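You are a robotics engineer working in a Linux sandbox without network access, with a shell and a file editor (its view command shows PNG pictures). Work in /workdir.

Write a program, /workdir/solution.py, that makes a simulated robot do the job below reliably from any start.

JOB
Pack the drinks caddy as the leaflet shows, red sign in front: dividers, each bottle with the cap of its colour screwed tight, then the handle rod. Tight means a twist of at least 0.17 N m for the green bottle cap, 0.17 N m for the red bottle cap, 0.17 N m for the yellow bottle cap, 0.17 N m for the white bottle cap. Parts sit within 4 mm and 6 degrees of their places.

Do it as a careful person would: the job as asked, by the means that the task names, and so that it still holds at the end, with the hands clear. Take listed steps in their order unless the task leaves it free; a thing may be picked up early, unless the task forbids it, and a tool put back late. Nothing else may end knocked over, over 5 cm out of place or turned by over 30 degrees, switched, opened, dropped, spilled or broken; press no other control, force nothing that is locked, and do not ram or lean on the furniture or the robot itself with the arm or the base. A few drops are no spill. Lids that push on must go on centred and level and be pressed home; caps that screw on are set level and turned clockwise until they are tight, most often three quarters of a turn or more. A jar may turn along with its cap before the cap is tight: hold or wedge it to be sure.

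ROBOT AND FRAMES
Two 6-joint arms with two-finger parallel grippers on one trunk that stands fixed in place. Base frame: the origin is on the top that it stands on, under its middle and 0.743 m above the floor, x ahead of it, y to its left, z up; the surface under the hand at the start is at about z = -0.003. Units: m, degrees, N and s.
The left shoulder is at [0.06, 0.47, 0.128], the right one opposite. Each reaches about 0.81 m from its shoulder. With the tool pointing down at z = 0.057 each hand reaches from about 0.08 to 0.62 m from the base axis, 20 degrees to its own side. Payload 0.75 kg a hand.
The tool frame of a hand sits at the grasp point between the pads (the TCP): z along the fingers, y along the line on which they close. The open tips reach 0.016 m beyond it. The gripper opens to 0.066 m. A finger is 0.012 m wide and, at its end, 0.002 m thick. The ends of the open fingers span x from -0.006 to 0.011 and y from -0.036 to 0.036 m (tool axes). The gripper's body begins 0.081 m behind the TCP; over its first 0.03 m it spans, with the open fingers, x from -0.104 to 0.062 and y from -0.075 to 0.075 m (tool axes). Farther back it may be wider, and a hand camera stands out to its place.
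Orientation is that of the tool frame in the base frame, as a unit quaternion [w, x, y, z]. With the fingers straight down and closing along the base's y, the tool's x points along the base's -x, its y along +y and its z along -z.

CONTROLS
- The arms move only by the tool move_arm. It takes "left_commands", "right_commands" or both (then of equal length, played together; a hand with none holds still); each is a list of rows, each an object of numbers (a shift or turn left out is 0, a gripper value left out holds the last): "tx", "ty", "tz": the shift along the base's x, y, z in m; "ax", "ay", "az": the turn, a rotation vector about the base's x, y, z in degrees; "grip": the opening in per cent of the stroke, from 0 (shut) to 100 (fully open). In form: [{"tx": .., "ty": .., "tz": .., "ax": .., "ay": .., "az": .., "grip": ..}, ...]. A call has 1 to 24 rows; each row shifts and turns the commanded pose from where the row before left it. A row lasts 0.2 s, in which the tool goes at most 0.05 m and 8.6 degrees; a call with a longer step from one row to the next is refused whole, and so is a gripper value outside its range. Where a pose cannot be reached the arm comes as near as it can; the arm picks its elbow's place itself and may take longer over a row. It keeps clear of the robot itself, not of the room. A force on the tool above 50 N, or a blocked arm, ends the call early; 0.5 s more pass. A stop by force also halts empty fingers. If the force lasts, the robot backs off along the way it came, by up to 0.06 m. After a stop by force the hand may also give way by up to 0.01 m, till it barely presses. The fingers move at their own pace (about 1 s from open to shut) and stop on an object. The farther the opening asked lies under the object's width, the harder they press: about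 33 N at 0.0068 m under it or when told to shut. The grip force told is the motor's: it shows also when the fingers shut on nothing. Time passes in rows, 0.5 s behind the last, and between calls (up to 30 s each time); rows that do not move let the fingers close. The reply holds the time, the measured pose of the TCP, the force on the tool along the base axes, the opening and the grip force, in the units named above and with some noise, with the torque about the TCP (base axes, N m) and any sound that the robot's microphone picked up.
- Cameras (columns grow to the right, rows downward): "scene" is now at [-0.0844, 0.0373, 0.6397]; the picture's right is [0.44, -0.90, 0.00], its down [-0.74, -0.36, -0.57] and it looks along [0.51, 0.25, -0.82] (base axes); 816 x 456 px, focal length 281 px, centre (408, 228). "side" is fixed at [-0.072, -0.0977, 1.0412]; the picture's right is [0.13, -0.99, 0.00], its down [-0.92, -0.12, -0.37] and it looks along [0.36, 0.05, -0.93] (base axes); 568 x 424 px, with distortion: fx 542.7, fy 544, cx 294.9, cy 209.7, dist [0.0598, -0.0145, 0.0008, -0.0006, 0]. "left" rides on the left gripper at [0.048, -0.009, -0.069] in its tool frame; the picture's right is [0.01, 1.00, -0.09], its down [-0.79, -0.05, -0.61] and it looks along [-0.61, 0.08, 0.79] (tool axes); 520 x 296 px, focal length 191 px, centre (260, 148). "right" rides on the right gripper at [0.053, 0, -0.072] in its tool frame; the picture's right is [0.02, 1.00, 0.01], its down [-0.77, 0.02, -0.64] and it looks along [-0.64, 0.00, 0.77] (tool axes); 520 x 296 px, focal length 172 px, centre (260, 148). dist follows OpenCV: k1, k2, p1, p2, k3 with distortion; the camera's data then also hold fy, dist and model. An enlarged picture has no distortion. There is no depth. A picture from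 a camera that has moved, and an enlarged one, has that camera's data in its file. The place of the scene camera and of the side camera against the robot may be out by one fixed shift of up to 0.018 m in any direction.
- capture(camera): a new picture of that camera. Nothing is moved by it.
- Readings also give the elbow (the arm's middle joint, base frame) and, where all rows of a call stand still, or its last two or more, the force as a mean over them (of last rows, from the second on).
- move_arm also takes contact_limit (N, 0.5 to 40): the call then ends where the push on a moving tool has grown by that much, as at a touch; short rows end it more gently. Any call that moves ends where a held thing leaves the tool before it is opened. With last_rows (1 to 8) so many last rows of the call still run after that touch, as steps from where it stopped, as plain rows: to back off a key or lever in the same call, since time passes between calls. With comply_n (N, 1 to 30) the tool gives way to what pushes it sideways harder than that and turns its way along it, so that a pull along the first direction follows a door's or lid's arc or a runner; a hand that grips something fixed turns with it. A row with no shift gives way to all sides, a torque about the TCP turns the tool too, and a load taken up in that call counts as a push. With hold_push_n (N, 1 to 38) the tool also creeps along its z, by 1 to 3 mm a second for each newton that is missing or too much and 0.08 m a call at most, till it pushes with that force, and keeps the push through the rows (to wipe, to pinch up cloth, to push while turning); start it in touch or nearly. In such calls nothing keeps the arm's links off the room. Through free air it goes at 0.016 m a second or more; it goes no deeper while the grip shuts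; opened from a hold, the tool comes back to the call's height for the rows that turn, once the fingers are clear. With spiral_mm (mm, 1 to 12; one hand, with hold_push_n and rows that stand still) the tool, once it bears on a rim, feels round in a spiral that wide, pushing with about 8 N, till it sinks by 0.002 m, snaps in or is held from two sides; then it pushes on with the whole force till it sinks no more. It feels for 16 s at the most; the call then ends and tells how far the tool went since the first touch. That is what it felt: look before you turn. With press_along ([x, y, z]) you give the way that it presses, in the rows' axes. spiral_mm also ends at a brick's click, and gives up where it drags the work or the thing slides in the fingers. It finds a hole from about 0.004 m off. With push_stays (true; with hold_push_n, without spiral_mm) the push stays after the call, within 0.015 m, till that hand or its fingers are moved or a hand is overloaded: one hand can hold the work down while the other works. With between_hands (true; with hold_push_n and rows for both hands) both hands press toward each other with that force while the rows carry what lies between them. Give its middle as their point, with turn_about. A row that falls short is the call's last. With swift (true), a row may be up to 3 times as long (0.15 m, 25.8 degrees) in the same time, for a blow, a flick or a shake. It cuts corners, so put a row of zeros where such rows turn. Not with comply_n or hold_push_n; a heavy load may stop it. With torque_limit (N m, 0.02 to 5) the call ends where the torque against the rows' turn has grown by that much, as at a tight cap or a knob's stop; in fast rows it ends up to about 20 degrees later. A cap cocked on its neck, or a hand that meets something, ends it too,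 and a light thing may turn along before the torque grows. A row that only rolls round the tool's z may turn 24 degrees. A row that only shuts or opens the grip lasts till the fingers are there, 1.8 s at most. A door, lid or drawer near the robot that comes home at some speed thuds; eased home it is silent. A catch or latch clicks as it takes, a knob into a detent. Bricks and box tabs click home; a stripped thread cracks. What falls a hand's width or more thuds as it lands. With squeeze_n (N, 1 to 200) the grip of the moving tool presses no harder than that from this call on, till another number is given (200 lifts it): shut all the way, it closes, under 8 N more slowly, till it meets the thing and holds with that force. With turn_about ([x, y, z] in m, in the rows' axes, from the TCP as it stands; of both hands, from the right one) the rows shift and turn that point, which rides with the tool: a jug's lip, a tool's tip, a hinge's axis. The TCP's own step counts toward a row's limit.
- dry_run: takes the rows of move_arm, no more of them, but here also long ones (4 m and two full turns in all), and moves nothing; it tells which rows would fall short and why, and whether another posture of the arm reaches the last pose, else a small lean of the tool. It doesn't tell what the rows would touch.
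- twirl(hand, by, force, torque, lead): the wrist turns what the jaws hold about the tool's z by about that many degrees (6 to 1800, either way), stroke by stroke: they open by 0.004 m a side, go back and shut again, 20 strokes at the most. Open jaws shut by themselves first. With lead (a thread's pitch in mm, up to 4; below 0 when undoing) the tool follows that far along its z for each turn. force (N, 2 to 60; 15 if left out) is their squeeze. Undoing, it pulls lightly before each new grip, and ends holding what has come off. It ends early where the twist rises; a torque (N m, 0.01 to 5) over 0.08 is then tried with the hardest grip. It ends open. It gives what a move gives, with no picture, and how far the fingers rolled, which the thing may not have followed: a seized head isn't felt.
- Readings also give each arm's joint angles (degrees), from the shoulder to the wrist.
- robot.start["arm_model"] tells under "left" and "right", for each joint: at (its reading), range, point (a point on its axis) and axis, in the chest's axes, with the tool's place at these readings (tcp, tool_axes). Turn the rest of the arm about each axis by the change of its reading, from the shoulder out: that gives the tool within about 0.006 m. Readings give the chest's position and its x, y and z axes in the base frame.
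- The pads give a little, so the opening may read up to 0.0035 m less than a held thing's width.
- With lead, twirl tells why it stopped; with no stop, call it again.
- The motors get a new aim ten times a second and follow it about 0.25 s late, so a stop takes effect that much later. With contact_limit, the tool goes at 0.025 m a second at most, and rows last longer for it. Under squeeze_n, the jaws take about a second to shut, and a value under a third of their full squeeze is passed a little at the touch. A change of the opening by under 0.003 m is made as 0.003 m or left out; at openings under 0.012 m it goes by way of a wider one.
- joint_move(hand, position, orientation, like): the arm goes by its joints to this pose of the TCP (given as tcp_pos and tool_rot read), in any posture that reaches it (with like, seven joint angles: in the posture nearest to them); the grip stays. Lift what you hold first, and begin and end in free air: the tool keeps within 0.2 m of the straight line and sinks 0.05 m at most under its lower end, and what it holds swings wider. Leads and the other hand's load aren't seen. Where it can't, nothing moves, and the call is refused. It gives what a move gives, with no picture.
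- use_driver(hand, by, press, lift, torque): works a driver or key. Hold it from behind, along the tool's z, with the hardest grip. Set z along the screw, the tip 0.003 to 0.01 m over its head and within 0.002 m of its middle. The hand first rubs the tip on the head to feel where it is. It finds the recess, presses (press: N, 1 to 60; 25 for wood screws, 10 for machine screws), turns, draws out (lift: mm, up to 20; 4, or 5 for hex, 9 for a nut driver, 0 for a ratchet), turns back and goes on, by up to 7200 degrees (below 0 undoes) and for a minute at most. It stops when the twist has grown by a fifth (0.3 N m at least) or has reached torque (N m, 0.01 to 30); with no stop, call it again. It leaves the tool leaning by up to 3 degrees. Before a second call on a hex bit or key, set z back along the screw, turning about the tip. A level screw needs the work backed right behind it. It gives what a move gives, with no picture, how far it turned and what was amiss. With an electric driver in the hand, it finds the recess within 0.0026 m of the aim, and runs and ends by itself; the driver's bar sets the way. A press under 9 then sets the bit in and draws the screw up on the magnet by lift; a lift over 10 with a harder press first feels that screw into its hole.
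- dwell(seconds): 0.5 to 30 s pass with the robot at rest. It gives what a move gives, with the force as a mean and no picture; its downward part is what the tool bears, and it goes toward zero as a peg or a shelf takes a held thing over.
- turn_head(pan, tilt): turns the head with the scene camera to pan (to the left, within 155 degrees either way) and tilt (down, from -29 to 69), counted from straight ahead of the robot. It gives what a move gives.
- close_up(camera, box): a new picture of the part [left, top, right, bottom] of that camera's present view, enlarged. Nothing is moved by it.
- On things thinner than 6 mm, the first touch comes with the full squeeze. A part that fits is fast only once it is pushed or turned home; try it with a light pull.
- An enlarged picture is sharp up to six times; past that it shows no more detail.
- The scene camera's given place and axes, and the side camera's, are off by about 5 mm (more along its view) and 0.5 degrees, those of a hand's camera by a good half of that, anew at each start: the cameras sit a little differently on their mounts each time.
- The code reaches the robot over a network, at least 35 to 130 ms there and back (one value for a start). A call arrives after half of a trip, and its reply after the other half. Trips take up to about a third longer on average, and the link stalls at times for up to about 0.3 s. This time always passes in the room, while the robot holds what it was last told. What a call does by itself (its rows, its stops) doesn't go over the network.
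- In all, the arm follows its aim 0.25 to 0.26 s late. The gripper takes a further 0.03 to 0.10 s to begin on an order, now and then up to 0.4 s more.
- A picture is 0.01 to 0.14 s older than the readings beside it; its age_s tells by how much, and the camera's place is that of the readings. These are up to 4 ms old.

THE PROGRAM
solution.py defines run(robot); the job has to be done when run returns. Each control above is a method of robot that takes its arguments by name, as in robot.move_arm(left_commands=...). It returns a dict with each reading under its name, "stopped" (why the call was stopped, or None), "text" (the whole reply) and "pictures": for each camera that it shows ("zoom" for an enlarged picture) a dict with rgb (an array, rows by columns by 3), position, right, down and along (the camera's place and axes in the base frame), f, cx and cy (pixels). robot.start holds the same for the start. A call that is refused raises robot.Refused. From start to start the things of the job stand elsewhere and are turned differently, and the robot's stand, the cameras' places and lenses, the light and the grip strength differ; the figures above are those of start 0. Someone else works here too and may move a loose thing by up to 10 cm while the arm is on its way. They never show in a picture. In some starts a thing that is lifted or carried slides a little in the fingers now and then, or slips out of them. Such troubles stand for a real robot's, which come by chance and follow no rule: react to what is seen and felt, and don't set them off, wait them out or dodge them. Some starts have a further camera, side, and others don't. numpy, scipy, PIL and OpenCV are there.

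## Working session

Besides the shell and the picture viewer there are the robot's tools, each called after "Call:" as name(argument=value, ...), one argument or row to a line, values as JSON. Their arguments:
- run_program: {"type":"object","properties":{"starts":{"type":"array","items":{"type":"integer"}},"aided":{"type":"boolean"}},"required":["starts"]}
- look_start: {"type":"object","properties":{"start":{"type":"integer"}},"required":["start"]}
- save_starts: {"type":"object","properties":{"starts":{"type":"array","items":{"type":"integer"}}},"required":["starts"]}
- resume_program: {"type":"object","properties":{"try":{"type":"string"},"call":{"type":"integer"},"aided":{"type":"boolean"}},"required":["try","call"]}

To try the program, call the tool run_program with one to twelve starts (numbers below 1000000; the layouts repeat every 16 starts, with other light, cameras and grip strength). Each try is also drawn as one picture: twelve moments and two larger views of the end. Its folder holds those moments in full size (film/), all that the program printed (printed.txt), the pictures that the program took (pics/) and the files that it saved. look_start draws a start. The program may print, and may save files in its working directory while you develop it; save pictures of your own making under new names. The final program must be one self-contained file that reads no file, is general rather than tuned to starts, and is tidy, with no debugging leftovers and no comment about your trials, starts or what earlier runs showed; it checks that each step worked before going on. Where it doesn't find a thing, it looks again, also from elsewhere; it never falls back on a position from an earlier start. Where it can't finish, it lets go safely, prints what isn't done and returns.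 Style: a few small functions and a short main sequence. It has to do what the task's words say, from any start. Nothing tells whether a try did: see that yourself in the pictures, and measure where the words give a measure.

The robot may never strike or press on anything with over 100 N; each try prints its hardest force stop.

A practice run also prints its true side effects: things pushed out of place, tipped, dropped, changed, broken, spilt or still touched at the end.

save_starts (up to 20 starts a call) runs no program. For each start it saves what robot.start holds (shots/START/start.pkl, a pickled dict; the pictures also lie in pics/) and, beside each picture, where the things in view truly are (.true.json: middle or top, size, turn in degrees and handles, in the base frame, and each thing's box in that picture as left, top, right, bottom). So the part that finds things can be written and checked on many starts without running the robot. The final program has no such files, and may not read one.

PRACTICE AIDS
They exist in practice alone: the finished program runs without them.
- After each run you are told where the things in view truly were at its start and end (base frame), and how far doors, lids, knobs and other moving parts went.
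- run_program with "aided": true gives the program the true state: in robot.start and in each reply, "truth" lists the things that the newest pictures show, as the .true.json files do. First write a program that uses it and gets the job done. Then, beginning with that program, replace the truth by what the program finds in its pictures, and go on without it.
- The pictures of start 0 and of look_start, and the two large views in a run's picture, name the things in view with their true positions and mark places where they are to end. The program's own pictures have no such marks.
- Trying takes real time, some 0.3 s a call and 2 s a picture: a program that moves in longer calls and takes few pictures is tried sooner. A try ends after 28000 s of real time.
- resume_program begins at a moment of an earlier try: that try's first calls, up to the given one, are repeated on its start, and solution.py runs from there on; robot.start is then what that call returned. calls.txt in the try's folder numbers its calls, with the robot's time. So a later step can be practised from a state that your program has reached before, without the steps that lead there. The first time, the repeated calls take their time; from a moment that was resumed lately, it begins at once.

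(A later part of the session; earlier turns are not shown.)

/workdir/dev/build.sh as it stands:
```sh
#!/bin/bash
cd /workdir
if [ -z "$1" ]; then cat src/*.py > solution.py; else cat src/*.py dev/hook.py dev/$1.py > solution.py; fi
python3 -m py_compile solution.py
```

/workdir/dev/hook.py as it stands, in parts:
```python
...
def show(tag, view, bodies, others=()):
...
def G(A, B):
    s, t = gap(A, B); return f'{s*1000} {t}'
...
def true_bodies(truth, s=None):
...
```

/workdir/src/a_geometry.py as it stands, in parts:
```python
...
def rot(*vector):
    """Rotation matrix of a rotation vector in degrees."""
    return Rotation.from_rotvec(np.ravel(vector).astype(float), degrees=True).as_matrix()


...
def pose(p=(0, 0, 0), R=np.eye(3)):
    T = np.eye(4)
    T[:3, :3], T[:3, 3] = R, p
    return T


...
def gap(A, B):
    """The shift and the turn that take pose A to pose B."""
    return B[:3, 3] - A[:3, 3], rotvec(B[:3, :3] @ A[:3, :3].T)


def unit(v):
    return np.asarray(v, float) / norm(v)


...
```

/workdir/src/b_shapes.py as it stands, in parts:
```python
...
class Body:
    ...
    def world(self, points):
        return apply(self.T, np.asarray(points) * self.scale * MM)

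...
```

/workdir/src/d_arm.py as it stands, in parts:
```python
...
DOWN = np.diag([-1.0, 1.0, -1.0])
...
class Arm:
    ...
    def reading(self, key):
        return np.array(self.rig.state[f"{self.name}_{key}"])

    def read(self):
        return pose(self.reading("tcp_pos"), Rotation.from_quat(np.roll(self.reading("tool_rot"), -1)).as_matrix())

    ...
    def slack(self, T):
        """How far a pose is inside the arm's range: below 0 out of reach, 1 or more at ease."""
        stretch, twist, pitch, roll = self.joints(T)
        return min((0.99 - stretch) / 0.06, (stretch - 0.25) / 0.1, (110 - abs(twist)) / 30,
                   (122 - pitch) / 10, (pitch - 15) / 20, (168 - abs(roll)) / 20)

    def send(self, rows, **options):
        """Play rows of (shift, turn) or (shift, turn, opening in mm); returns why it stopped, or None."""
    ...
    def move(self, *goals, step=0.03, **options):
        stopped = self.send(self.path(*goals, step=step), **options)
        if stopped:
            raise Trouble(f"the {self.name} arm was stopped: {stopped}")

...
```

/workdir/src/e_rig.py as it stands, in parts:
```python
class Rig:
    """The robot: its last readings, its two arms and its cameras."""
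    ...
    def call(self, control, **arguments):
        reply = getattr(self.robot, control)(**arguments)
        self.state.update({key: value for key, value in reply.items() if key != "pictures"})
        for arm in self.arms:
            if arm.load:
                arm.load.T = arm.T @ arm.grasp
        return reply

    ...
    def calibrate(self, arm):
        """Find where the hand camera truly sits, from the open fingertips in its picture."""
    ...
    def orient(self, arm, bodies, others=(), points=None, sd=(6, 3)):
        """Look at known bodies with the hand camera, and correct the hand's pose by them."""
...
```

Call:
run_program(
  starts=[5],
  aided=true,
)

```text
start 5: the program ran to its end; ended at 73 s after 71 calls; force stops 0; side effects: none; picture: runs/007_start5/film.png
truly, at the start (base frame, m): drinks caddy middle [0.208, -0.042, 0.082], turned -23.0 degrees; long pale divider middle [0.24, 0.285, 0.032], turned -172.0 degrees; short dark divider middle [0.255, 0.202, 0.032], turned 141.0 degrees; cane juice bottle middle [0.362, 0.011, 0.054], turned -91.0 degrees; rose drink bottle middle [0.373, -0.065, 0.054], turned -62.0 degrees; turmeric drink bottle middle [0.438, -0.001, 0.054], turned -149.0 degrees; coconut milk bottle middle [0.455, -0.089, 0.054], turned -1.0 degrees; handle rod middle [0.257, 0.332, 0.018], turned 179.0 degrees; green bottle cap middle [0.226, 0.156, 0.01], turned 124.0 degrees; red bottle cap middle [0.322, 0.122, 0.01], turned 93.0 degrees; yellow bottle cap middle [0.173, 0.135, 0.01], turned -76.0 degrees; white bottle cap middle [0.277, 0.117, 0.01], turned 100.0 degrees; divider board middle [0.256, 0.235, 0.004], turned -1.0 degrees; bottle tray middle [0.403, -0.032, -0.001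], turned -91.0 degrees; packed snack box middle [0.591, 0.257, 0.219], turned -85.0 degrees; packed snack box middle [0.601, 0.255, 0.165], turned -88.0 degrees
truly, at the end (base frame, m): drinks caddy middle [0.151, -0.04, 0.082], turned -90.0 degrees; long pale divider middle [0.24, 0.285, 0.032], turned -172.0 degrees; short dark divider middle [0.255, 0.202, 0.032], turned 141.0 degrees; cane juice bottle middle [0.362, 0.011, 0.054], turned -91.0 degrees; rose drink bottle middle [0.373, -0.065, 0.054], turned -62.0 degrees; turmeric drink bottle middle [0.438, -0.001, 0.054], turned -149.0 degrees; coconut milk bottle middle [0.455, -0.089, 0.054], turned -1.0 degrees; handle rod middle [0.257, 0.332, 0.018], turned 179.0 degrees; green bottle cap middle [0.226, 0.156, 0.01], turned 124.0 degrees; red bottle cap middle [0.322, 0.122, 0.01], turned 93.0 degrees; yellow bottle cap middle [0.173, 0.135, 0.01], turned -76.0 degrees; white bottle cap middle [0.277, 0.117, 0.01], turned 100.0 degrees; divider board middle [0.256, 0.235, 0.004], turned -1.0 degrees; packed snack box middle [0.591, 0.257, 0.219], turned -85.0 degrees; bottle tray middle [0.403, -0.032, -0.001], turned -91.0 degrees; packed snack box middle [0.601, 0.255, 0.165], turned -88.0 degrees
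left 0.8936783860624451 [-0.21  0.89 -1.48] [ 0.01  0.   -0.02]
right 0.9341173783006396 [ 1.59 -2.33 -2.13] [ 0. -0. -0.]
[[8.47 5.63 2.93 1.73 1.27 0.63 1.18 2.18 2.1 ]
 [0.69 1.12 0.26 0.26 0.2  0.47 0.38 0.57 0.6 ]]
[[1.26 0.44 0.58 0.58 0.4  0.13 0.13 0.31 0.41]
 [0.56 0.36 0.16 0.28 0.26 0.11 0.23 0.2  0.2 ]]
[[4.65 1.12 2.12 1.15 1.1  1.52 0.46 0.78 0.82]
 [0.43 0.38 0.49 0.28 0.34 0.74 0.2  0.49 0.5 ]]
[[2.43 0.87 0.95 1.71 0.83 2.16 0.74 0.62 1.1 ]
 [0.41 0.16 0.16 0.62 0.54 0.5  0.26 0.11 0.16]]
0.56 [16.74  3.7   2.74] [-1.24 -0.23  3.37] [ 71.1   8.8   0.   72.4  -0.2  98.9 100.8]
0.68 [ 5.16  2.96 -1.69] [-1.1  -3.32  4.09] [71.2  9.1  0.  72.   0.  99.  61.6]
0.71 [ 4.27  3.01 -1.77] [-1.01 -3.61  4.04] [71.   9.2  0.  71.9  0.5 99.5 21.2]
0.71 [ 4.04  3.36 -1.9 ] [-0.82 -3.63  3.9 ] [ 70.7   9.4   0.   71.5   1.3 100.1 -19. ]
[11.24 -4.82  4.31] [ -0.51  -2.9  -39.97]
[ 2.06 -0.36  0.38] [  0.02   0.47 -40.1 ]
[ 0.31  0.67 -0.2 ] [ -0.83   0.23 -39.9 ]
[(np.float64(0.844444505637487), np.float64(0.0), np.float64(85.04742518258844), np.float64(-3.678187891988054)), (np.float64(0.844444505637487), np.float64(0.0), np.float64(85.04742518258844), np.float64(176.32181210801193))]
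0.76 [ 3.13  2.96 -1.55] [-1.56 -3.76  4.08]
8.200000000000001 33.4 [ 4.   6.6 -0.2]
time_s: 66.1
left_tcp_pos: [0.2516, 0.2982, 0.2528]
left_tool_rot: [0.0, -0.002, 1.0, -0.002]
left_ft_force: [3.9, -4.5, 2.1]
left_mean force: [3.58, -3.7, 1.96]
left_moment: [-0.05, -0.19, 0.02]
left_grip_width: 0.0659
left_grasp_force: 0.1
left_joint angles: [41.7, -19.1, 0.0, 105.0, 0.2, 94.0, 41.9]
left_elbow: [0.0292, 0.498, 0.431]
right_tcp_pos: [0.2593, -0.069, 0.177]
right_tool_rot: [-0.02, -0.522, 0.852, 0.03]
right_ft_force: [-0.3, -0.9, -7.2]
right_mean force: [-0.2, -0.31, -7.58]
right_moment: [0.05, -0.22, -0.03]
right_grip_width: 0.0082
right_grasp_force: 33.1
right_joint angles: [61.7, 17.9, 0.0, 75.8, 4.1, 86.6, -1.5]
right_elbow: [0.131, -0.3389, 0.3952]
chest position: [-0.0001, 0.0001, 0.1282]
chest axes: [[1.0, 0.0, 0.0], [0.0, 1.0, 0.0], [0.0, 0.0, 1.0]]
head pan, tilt: [2.2, 56.7]
```

```bash
cd /workdir; cat > dev/e2.py <<'E'
def aim(arm,eye,target,lift=-15,up=(0,0,1)):
    z=unit(np.array(target)-eye); x=unit(np.cross(up,z))
    return pose(eye,np.c_[x,np.cross(z,x),z]@rot(lift,0,0))@inv(arm.mount)
def run(robot):
    rig=Rig(robot); B=true_bodies(robot.start['truth']); c=B['caddy']; L,R=rig.arms
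    L.move(pose((0.25,0.3,0.25),DOWN)); R.move(pose((0.25,-0.3,0.27),DOWN))
    for a in rig.arms: rig.calibrate(a)
    data=[]
    Z=(0,0,0)
    L.move(pose((0.06,0.2,0.2),DOWN)); L.move(pose((0.06,0.13,0.22),DOWN))
    a=R; a.move(pose((0.52,-0.47,0.15),rot(0,0,0)@DOWN)); a.move(pose((0.52,-0.47,0.13),rot(0,0,0)@DOWN))
    for ax in range(3):
        for sg in (1,-1):
            out=[]; p0=a.read()
            for i in range(14):
                d=np.zeros(3); d[ax]=sg*0.0007; a.send([(d,Z)]); out.append(gap(p0,a.read())[0]*1000)
            print('xyz'[ax],sg); print(np.array(out).T.round(1))
    out=[]; p0=a.read(); a.send([((0,0.008,0),Z)])
    for i in range(6): out.append(gap(p0,a.read())[0]*1000); rig.call('dwell',seconds=1)
    print('creep'); print(np.array(out).T.round(1))
    # dither
    for amp in (0.004,0.006):
      for d in ((0,0.01,0),(0,-0.01,0),(0.01,0,0),(-0.01,0,0),(0,0,0.01),(0,0,-0.01)):
        pts=[np.array(d)*0]+[np.array(d)+np.array((1,1,1 if k%4<2 else -1))*amp*(1-k/8)*(-1)**k for k in range(8) for _ in (0,1)]+[np.array(d)]
        a.send([(q-p,Z) for p,q in zip(pts,pts[1:])]); print(amp,d,gap(p0,a.read())[0]*1000)
    R.move(pose((0.25,-0.3,0.27),DOWN)); L.move(pose((0.25,0.3,0.25),DOWN))
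    c0=c.world((0,0,60))
    for a in rig.arms:
        s=a.side
        for eye in ((-0.05,s*0.06,0.28),(0,s*0.2,0.26),(0.0,s*0.27,0.13),(-0.12,s*0.17,0.2),(0.1,s*0.2,0.24),(-0.03,s*0.15,0.3)):
            T=aim(a,c0+eye,c0)
            if a.slack(T)<0: print('skip',eye); continue
            a.move(T); v,sh=rig.orient(a,[c]); v,sh=rig.orient(a,[c]); show('err',v,[c])
            print(a.name,round(sh,2),a.error[0]*1000,a.error[1],'tool',G(np.eye(4),inv(a.read())@a.T),a.reading('joint angles'))
            data.append((a.name,a.read(),a.T,a.reading('joint angles'),sh))
        a.move(pose((0.25,s*0.3,0.27),DOWN))
    pickle.dump((data,robot.start['arm_model']),open('data.pkl','wb'))
E
dev/build.sh e2
```

```text
(no output)
```

Call:
run_program(
  starts=[5],
  aided=true,
)

```text
start 5: the program ran to its end; ended at 208 s after 149 calls; force stops 0; side effects: none; picture: runs/008_start5/film.png
truly, at the start (base frame, m): drinks caddy middle [0.208, -0.042, 0.082], turned -23.0 degrees; long pale divider middle [0.24, 0.285, 0.032], turned -172.0 degrees; short dark divider middle [0.255, 0.202, 0.032], turned 141.0 degrees; cane juice bottle middle [0.362, 0.011, 0.054], turned -91.0 degrees; rose drink bottle middle [0.373, -0.065, 0.054], turned -62.0 degrees; turmeric drink bottle middle [0.438, -0.001, 0.054], turned -149.0 degrees; coconut milk bottle middle [0.455, -0.089, 0.054], turned -1.0 degrees; handle rod middle [0.257, 0.332, 0.018], turned 179.0 degrees; green bottle cap middle [0.226, 0.156, 0.01], turned 124.0 degrees; red bottle cap middle [0.322, 0.122, 0.01], turned 93.0 degrees; yellow bottle cap middle [0.173, 0.135, 0.01], turned -76.0 degrees; white bottle cap middle [0.277, 0.117, 0.01], turned 100.0 degrees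; divider board middle [0.256, 0.235, 0.004], turned -1.0 degrees; bottle tray middle [0.403, -0.032, -0.001], turned -91.0 degrees; packed snack box middle [0.591, 0.257, 0.219], turned -85.0 degrees; packed snack box middle [0.601, 0.255, 0.165], turned -88.0 degrees
truly, at the end (base frame, m): drinks caddy middle [0.208, -0.042, 0.082], turned -23.0 degrees; long pale divider middle [0.24, 0.285, 0.032], turned -172.0 degrees; short dark divider middle [0.255, 0.202, 0.032], turned 141.0 degrees; cane juice bottle middle [0.362, 0.011, 0.054], turned -91.0 degrees; rose drink bottle middle [0.373, -0.065, 0.054], turned -62.0 degrees; turmeric drink bottle middle [0.438, -0.001, 0.054], turned -149.0 degrees; coconut milk bottle middle [0.455, -0.089, 0.054], turned -1.0 degrees; handle rod middle [0.257, 0.332, 0.018], turned 179.0 degrees; green bottle cap middle [0.226, 0.156, 0.01], turned 124.0 degrees; red bottle cap middle [0.322, 0.122, 0.01], turned 93.0 degrees; yellow bottle cap middle [0.173, 0.135, 0.01], turned -76.0 degrees; white bottle cap middle [0.277, 0.117, 0.01], turned 100.0 degrees; divider board middle [0.256, 0.235, 0.004], turned -1.0 degrees; packed snack box middle [0.591, 0.257, 0.219], turned -85.0 degrees; packed snack box middle [0.601, 0.255, 0.165], turned -88.0 degrees; packed snack box middle [0.585, 0.469, 0.165], turned -84.0 degrees
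1.1 -1.5 -2.  -1.8 -1.5 -1.5 -1.9 -1.9 -1.5]
 [-0.1 -0.5 -0.5 -0.5 -0.7 -0.7 -0.6 -0.6 -0.8 -0.6 -0.6 -0.6 -0.6 -0.7]
 [ 0.   0.1  0.1  0.1  0.8  0.8  0.9  1.5  2.5  3.6  3.6  3.9  4.9  6.3]]
z -1
[[ 0.   0.   0.   0.   0.3  1.3  1.3  2.1  2.3  2.4  2.5  2.6  2.6  2.7]
 [ 0.   0.   0.   0.   0.1  0.1  0.1  0.1  0.2  0.2  0.   0.   0.   0.2]
 [ 0.   0.   0.   0.  -0.2 -0.1 -0.1  0.  -0.5 -0.7 -1.6 -1.9 -2.  -2.5]]
creep
[[-0.4 -0.4 -0.4 -0.4 -0.4 -0.4]
 [ 5.9  6.   6.   6.   6.   6. ]
 [ 0.   0.   0.   0.   0.   0. ]]
0.004 (0, 0.01, 0) [-3.1 16.5 -3.4]
0.004 (0, -0.01, 0) [-2.9  6.7 -2.6]
0.004 (0.01, 0, 0) [8.  7.6 5. ]
0.004 (-0.01, 0, 0) [-2.   6.7 -1.9]
0.004 (0, 0, 0.01) [-1.5  6.5  9.1]
0.004 (0, 0, -0.01) [-2.3  6.6  1.1]
0.006 (0, 0.01, 0) [-3.  16.5  0.2]
0.006 (0, -0.01, 0) [-2.3  6.7 -0.8]
0.006 (0.01, 0, 0) [7.2 5.9 2.9]
0.006 (-0.01, 0, 0) [-1.9  7.8 -1. ]
0.006 (0, 0, 0.01) [-1.9  7.6  8.4]
0.006 (0, 0, -0.01) [-0.9  8.1  0.7]
skip (-0.05, 0.06, 0.28)
left 0.61 [ 6.1  -1.13 -2.21] [ 1.85 -2.84 -2.81] tool [-0.19  6.17  2.31] [-1.88  2.01  3.43] [ 64.2   0.6   0.   86.2   7.8  79.7 -29.4]
left 0.69 [-4.76  0.2  -7.19] [ 2.16 -3.25 -2.64] tool [ 5.2  -4.56  5.16] [-0.46  2.31  4.08] [ 51.5 -16.    0.  131.5  48.2  38.6 -71.2]
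left 0.66 [ 0.75 -3.78 -0.13] [ 0.93 -3.42 -2.25] tool [-3.04 -1.63  1.72] [-1.9  -1.28  3.52] [ 85.2  -5.2   0.  103.7 -16.6  58.8  37.1]
left 0.6 [-0.72  0.39 -6.09] [ 2.03 -3.14 -1.35] tool [ 2.16 -0.56  5.73] [-1.36  3.27  1.8 ] [ 51.6   9.6   0.   77.9  19.5  85.8 -64.8]
left 0.63 [ 1.81 -3.32 -2.4 ] [ 1.72 -3.3  -0.92] tool [-3.18  1.28  2.88] [-3.37  1.17  1.41] [71.  12.5  0.  62.5  2.3 96.7 -9.1]
right 0.68 [ 2.95  3.58 -2.59] [-0.61 -3.55  4.14] tool [-4.69 -0.24  2.5 ] [ 3.18 -1.35 -4.27] [69.8 13.9  0.  67.3  6.5 97.6 20.7]
right 0.72 [ 3.78  0.98 -5.02] [-1.46 -4.22  4.16] tool [ 0.41 -4.63  4.34] [ 2.8   2.19 -4.97] [ 54.9 -11.2   0.   98.9  19.   83.1 -34.2]
right 0.71 [-2.25 -1.26 -9.59] [-2.5  -4.26  4.41] tool [8.19 0.77 5.56] [-0.31  3.46 -5.64] [ 30.7 -26.7   0.  139.8  55.8  61.2 -85.2]
right 0.49 [ 5.16 16.36 -5.63] [-4.16 -4.01  3.57] tool [-10.42   5.1   13.84] [ 3.03  1.29 -5.94] [ 83.5 -22.9   0.  121.4 -13.7  51.5  38.2]
right 0.74 [ 1.6  -0.17 -6.89] [-1.42 -3.94  4.1 ] tool [ 3.71 -2.75  5.36] [ 1.06  3.74 -4.38] [ 39.1  -2.6   0.   93.7  29.1  92.9 -73.1]
right 0.71 [ 5.08  2.26 -2.2 ] [-1.04 -4.5   3.38] tool [-2.98 -4.66  2.26] [ 3.84  0.41 -4.23] [ 65.1  -4.4   0.   85.5   9.4  88.9 -10. ]
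```

```bash
cd /workdir && ls -la . src dev runs && cat src/a_geometry.py src/b_shapes.py
```

```text
.:
total 68
drwxr-xr-x 10 agent agent  4096 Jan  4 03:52 .
drwxr-xr-x 22 root  root   4096 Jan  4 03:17 ..
drwxr-xr-x  2 agent agent  4096 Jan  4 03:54 __pycache__
drwxr-xr-x  2 agent agent  4096 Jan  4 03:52 dev
drwxr-xr-x  2 agent agent  4096 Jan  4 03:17 pics
drwxr-xr-x  9 agent agent  4096 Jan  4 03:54 runs
drwxr-xr-x 18 agent agent  4096 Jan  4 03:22 shots
-rw-r--r--  1 agent agent 28071 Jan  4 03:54 solution.py
drwxr-xr-x  2 agent agent  4096 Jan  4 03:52 src
drwxr-xr-x  3 agent agent  4096 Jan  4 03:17 start0
drwxr-xr-x  2 agent agent  4096 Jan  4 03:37 w

dev:
total 64
drwxr-xr-x  2 agent agent 4096 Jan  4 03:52 .
drwxr-xr-x 10 agent agent 4096 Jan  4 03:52 ..
-rw-r--r--  1 agent agent 3385 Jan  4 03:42 base.py
-rwxr-xr-x  1 agent agent  165 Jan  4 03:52 build.sh
-rw-r--r--  1 agent agent 2950 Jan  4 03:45 dbg.py
-rw-r--r--  1 agent agent 1840 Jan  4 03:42 e1.py
-rw-r--r--  1 agent agent 2209 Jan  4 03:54 e2.py
-rw-r--r--  1 agent agent 1689 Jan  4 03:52 hook.py
-rw-r--r--  1 agent agent 2787 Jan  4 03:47 models.py
-rw-r--r--  1 agent agent  623 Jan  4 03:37 mont.py
-rw-r--r--  1 agent agent  891 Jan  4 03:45 t1.py
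-rw-r--r--  1 agent agent  939 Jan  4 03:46 t2.py
-rw-r--r--  1 agent agent 1940 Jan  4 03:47 t3.py
-rw-r--r--  1 agent agent  918 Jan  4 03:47 t4.py
-rw-r--r--  1 agent agent 6340 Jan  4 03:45 vis.py

runs:
total 36
drwxr-xr-x  9 agent agent 4096 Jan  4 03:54 .
drwxr-xr-x 10 agent agent 4096 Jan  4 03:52 ..
drwxr-xr-x  4 agent agent 4096 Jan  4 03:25 002_start1
drwxr-xr-x  3 agent agent 4096 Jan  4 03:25 003_start6
drwxr-xr-x  4 agent agent 4096 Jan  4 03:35 004_start1
drwxr-xr-x  4 agent agent 4096 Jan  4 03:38 005_start1
drwxr-xr-x  4 agent agent 4096 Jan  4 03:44 006_start9
drwxr-xr-x  4 agent agent 4096 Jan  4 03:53 007_start5
drwxr-xr-x  4 agent agent 4096 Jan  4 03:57 008_start5

src:
total 44
drwxr-xr-x  2 agent agent 4096 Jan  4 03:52 .
drwxr-xr-x 10 agent agent 4096 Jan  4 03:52 ..
-rw-r--r--  1 agent agent 1605 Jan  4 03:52 a_geometry.py
-rw-r--r--  1 agent agent 6842 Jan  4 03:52 b_shapes.py
-rw-r--r--  1 agent agent 9017 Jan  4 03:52 c_vision.py
-rw-r--r--  1 agent agent 4114 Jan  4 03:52 d_arm.py
-rw-r--r--  1 agent agent 2595 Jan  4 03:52 e_rig.py
"""Pack the drinks caddy: dividers, bottles, caps, handle rod."""
import cv2
import numpy as np
from numpy.linalg import inv, norm
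from scipy.spatial import ConvexHull
from scipy.spatial.transform import Rotation

MM = 0.001


class Trouble(Exception):
    """A step that did not work."""


# ---------------------------------------------------------------- geometry

def rot(*vector):
    """Rotation matrix of a rotation vector in degrees."""
    return Rotation.from_rotvec(np.ravel(vector).astype(float), degrees=True).as_matrix()


def rotvec(R):
    return Rotation.from_matrix(R[:3, :3]).as_rotvec(degrees=True)


def pose(p=(0, 0, 0), R=np.eye(3)):
    T = np.eye(4)
    T[:3, :3], T[:3, 3] = R, p
    return T


def apply(T, points):
    return np.asarray(points) @ T[:3, :3].T + T[:3, 3]


def nudged(T, shift=(0, 0, 0), turn=(0, 0, 0)):
    """T shifted, and turned about its own origin, along the base axes."""
    return pose(T[:3, 3] + shift, rot(turn) @ T[:3, :3])


def raised(T, height):
    return nudged(T, (0, 0, height))


def gap(A, B):
    """The shift and the turn that take pose A to pose B."""
    return B[:3, 3] - A[:3, 3], rotvec(B[:3, :3] @ A[:3, :3].T)


def unit(v):
    return np.asarray(v, float) / norm(v)


def heading(T):
    return np.degrees(np.arctan2(T[1, 0], T[0, 0]))


def wrap(angle, period=360):
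    return (angle + period / 2) % period - period / 2


def grid(*axes):
    return np.stack(np.meshgrid(*axes, indexing="ij"), -1).reshape(-1, len(axes)).astype(float)


def span(half, step):
    n = np.ceil(half / step)
    return np.arange(-n, n + 1) * step


# ---------------------------------------------------------------- shapes (mm, at scale 1)

class Shape:
    """Convex solids and sample points on their edges. Marks add edges but hide nothing."""

    def __init__(self, solids, marks=(), spacing=2.0, crease=0.8):
        hulls = [ConvexHull(points) for points in [*solids, *marks]]
        self.planes = [np.unique(h.equations.round(5), axis=0) for h in hulls[:len(solids)]]
        self.corners = np.vstack(solids)
        rows = np.vstack([self.edge_rows(h, k, spacing) for k, h in enumerate(hulls)])
        points, n1, n2, owner = rows[:, :3], rows[:, 6:9], rows[:, 9:12], rows[:, 13]
        mark, sharp = owner >= len(solids), (n1 * n2).sum(1) < crease
        a, b, c = (self.inside(points + 0.1 * (i * n1 + j * n2), owner) & ~mark
                   for i, j in ((1, -1), (-1, 1), (1, 1)))
        concave = sharp & c & (a != b)
        n1[concave & a] *= -1
        n2[concave & b] *= -1
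        keep = np.where(mark, sharp, ~(a | b | c) | concave)
        self.points, self.tangents, self.n1, self.n2 = np.split(rows[keep, :12], 4, axis=1)
        self.lengths, self.sharp = rows[keep, 12], sharp[keep]

    @staticmethod
    def edge_rows(hull, owner, spacing):
        rows, normals = [], hull.equations[:, :3]
        for i, neighbours in enumerate(hull.neighbors):
            for j in neighbours[(neighbours > i) & (normals[neighbours] @ normals[i] < 0.9999)]:
                a, b = hull.points[np.intersect1d(hull.simplices[i], hull.simplices[j])]
                n = int(np.ceil(norm(b - a) / spacing))
                rest = np.r_[unit(b - a), normals[i], normals[j], norm(b - a) / n, owner]
                rows += [np.r_[a + (k + 0.5) / n * (b - a), rest] for k in range(n)]
        return np.array(rows)

    def inside(self, points, owner=-1):
        return np.any([((points @ p[:, :3].T + p[:, 3]).max(1) < 0) & (owner != k)
                       for k, p in enumerate(self.planes)], axis=0)

    def outline(self, eye):
        """The samples on silhouettes, and on creases that face the eye."""
        rays = eye - self.points
        front1, front2 = (rays * self.n1).sum(1) > 0, (rays * self.n2).sum(1) > 0
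        return np.flatnonzero((front1 != front2) | (front1 & self.sharp))

    def hides(self, eye, points):
        rays = points - eye
        end, hidden = 1 - 0.5 / norm(rays, axis=1), np.zeros(len(points), bool)
        for p in self.planes:
            slope = rays @ p[:, :3].T + 1e-12
            t = -(p[:, :3] @ eye + p[:, 3] + 0.15) / slope
            enter, leave = np.where(slope < 0, t, 0).max(1), np.where(slope > 0, t, 1).min(1)
            hidden |= np.maximum(enter, 0) < np.minimum(leave, end)
        return hidden


def circle(radius, n=32):
    a = np.arange(n) * 2 * np.pi / n
    return radius * np.c_[np.cos(a), np.sin(a)]


def prism(outline, axis, *levels):
    return np.vstack([np.insert(np.array(outline, float), axis, v, axis=1) for v in levels])


def rounded(a, b, c):
    corner = np.array([(a, b - c), (a - 0.3 * c, b - 0.3 * c), (a - c, b)])
    return np.vstack([corner * signs for signs in grid((-1, 1), (-1, 1))])


FLOOR, WALL_TOP, POST_X, HOLE_Z, CADDY_TOP = 8.0, 55.2, 65.0, 179.0, 195.7
DIVIDER_TOP, NECK_TOP, CAP_TOP, ROD_END = 66.0, 124.0, 18.0, 83.5


def caddy_shape():
    """x runs from post to post; the red sign is on the -y wall."""
    solids, marks = [grid((-60.4, 60.4), (-50.7, 50.7), (0, FLOOR))], []
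    for e in (-1, 1):
        end = (e * 60.4, e * 69.5)
        solids += [grid((-69.5, 69.5), (e * 50.7, e * 57), (0, WALL_TOP)),
                   grid(end, (-57, 57), (0, WALL_TOP)),
                   grid(end, (-15.5, 15.5), (WALL_TOP, 166.5)),
                   prism(circle(CADDY_TOP - HOLE_Z) + (0, HOLE_Z), 0, *end)]
        marks.append(prism(circle(7.6, 24) + (0, HOLE_Z), 0, *end))
        for rib in ((-5.2, -3.2), (3.2, 5.2)):
            solids += [grid((e * 57.7, e * 60.4), rib, (FLOOR, 53.4)),
                       grid(rib, (e * 48, e * 50.7), (FLOOR, 53.4))]
    return Shape(solids, marks)


def divider_shape(half, slot_on_top):
    top = DIVIDER_TOP
    side = [(half - 2, 0), (half, 4), (half, top - 18), (half - 18, top)]
    side += [(5, top), (3, top - 4), (3, 0)] if slot_on_top else [(3, top), (3, 4), (5, 0)]
    bridge = grid((-3, 3), (-2.5, 2.5), (0, 30) if slot_on_top else (30, top))
    return Shape([prism(np.array(side) * (e, 1), 1, -2.5, 2.5) for e in (-1, 1)] + [bridge])


def bottle_shape():
    body = np.vstack([prism(rounded(21, 16, 6.5), 2, 0), prism(rounded(25, 20, 6.5), 2, 3, 91.5),
                      prism(circle(15, 16), 2, 107)])
    collar, neck = prism(circle(16.6), 2, 107, 108.7), prism(circle(13), 2, 108.7, NECK_TOP)
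    return Shape([body, collar, neck], crease=0.3)


def fingertip_shape(opening):
    """The last 26 mm of both fingers, in the tool frame."""
    g = opening / 2
    tips = Shape([np.vstack([grid((-1.3, 8.3), (e * g, e * (g + 1.8)), (16,)),
                             grid((-9.3, 14.2), (e * (g + 1.9), e * (g + 11.5)), (-10,))])
                  for e in (-1, 1)], spacing=1, crease=-1)
    tips.n2[tips.points[:, 2] < -9] = tips.n1[tips.points[:, 2] < -9]
    return tips


def hand_shape(opening, margin):
    """Fingers, rail, camera block and wrist, grown by a margin, in the tool frame."""
    g, m = opening / 2, margin
    sections = ((16 + m, -1.3, 8.3, 0, 2), (-38, -19, 25, 3.5, 24), (-60, -28, 34, 5, 26), (-81, -18, 24, 5, 26))
    fingers = [np.vstack([grid((x0 - m, x1 + m), (e * (g + y0 - m), e * (g + y1 + m)), (z,))
                          for z, x0, x1, y0, y1 in sections]) for e in (-1, 1)]
    boxes = (((-33, 24), (-75, 75), (-110, -81)), ((-38, 24), (-30, 30), (-230, -110)),
             ((-108, -38), (-22, 22), (-158, -111)), ((24, 62), (-10, 10), (-110, -85)))
    return Shape(fingers + [grid(*(np.add(side, (-m, m)) for side in b)) for b in boxes], spacing=200)


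CADDY, BOTTLE = caddy_shape(), bottle_shape()
LONG, SHORT = divider_shape(60, True), divider_shape(50, False)
CAP = Shape([np.vstack([prism(circle(17.5), 2, 0, CAP_TOP - 1.4), prism(circle(16.4), 2, CAP_TOP)])], crease=0.7)
ROD = Shape([np.vstack([prism(circle(7, 24), 0, 4 - ROD_END, ROD_END - 4),
                        prism(circle(5.2, 24), 0, -ROD_END, ROD_END)])])


class Body:
    """A shape at a pose in the room."""

    def __init__(self, name, shape, T=np.eye(4), scale=1.0):
        self.name, self.shape, self.T, self.scale = name, shape, T, scale

    def world(self, points):
        return apply(self.T, np.asarray(points) * self.scale * MM)

    def local(self, points):
        return apply(inv(self.T), points) / (self.scale * MM)

    def frame(self, point, R=np.eye(3)):
        """The pose of a frame fixed to this body."""
        return pose(self.world(point), self.T[:3, :3] @ R)
```

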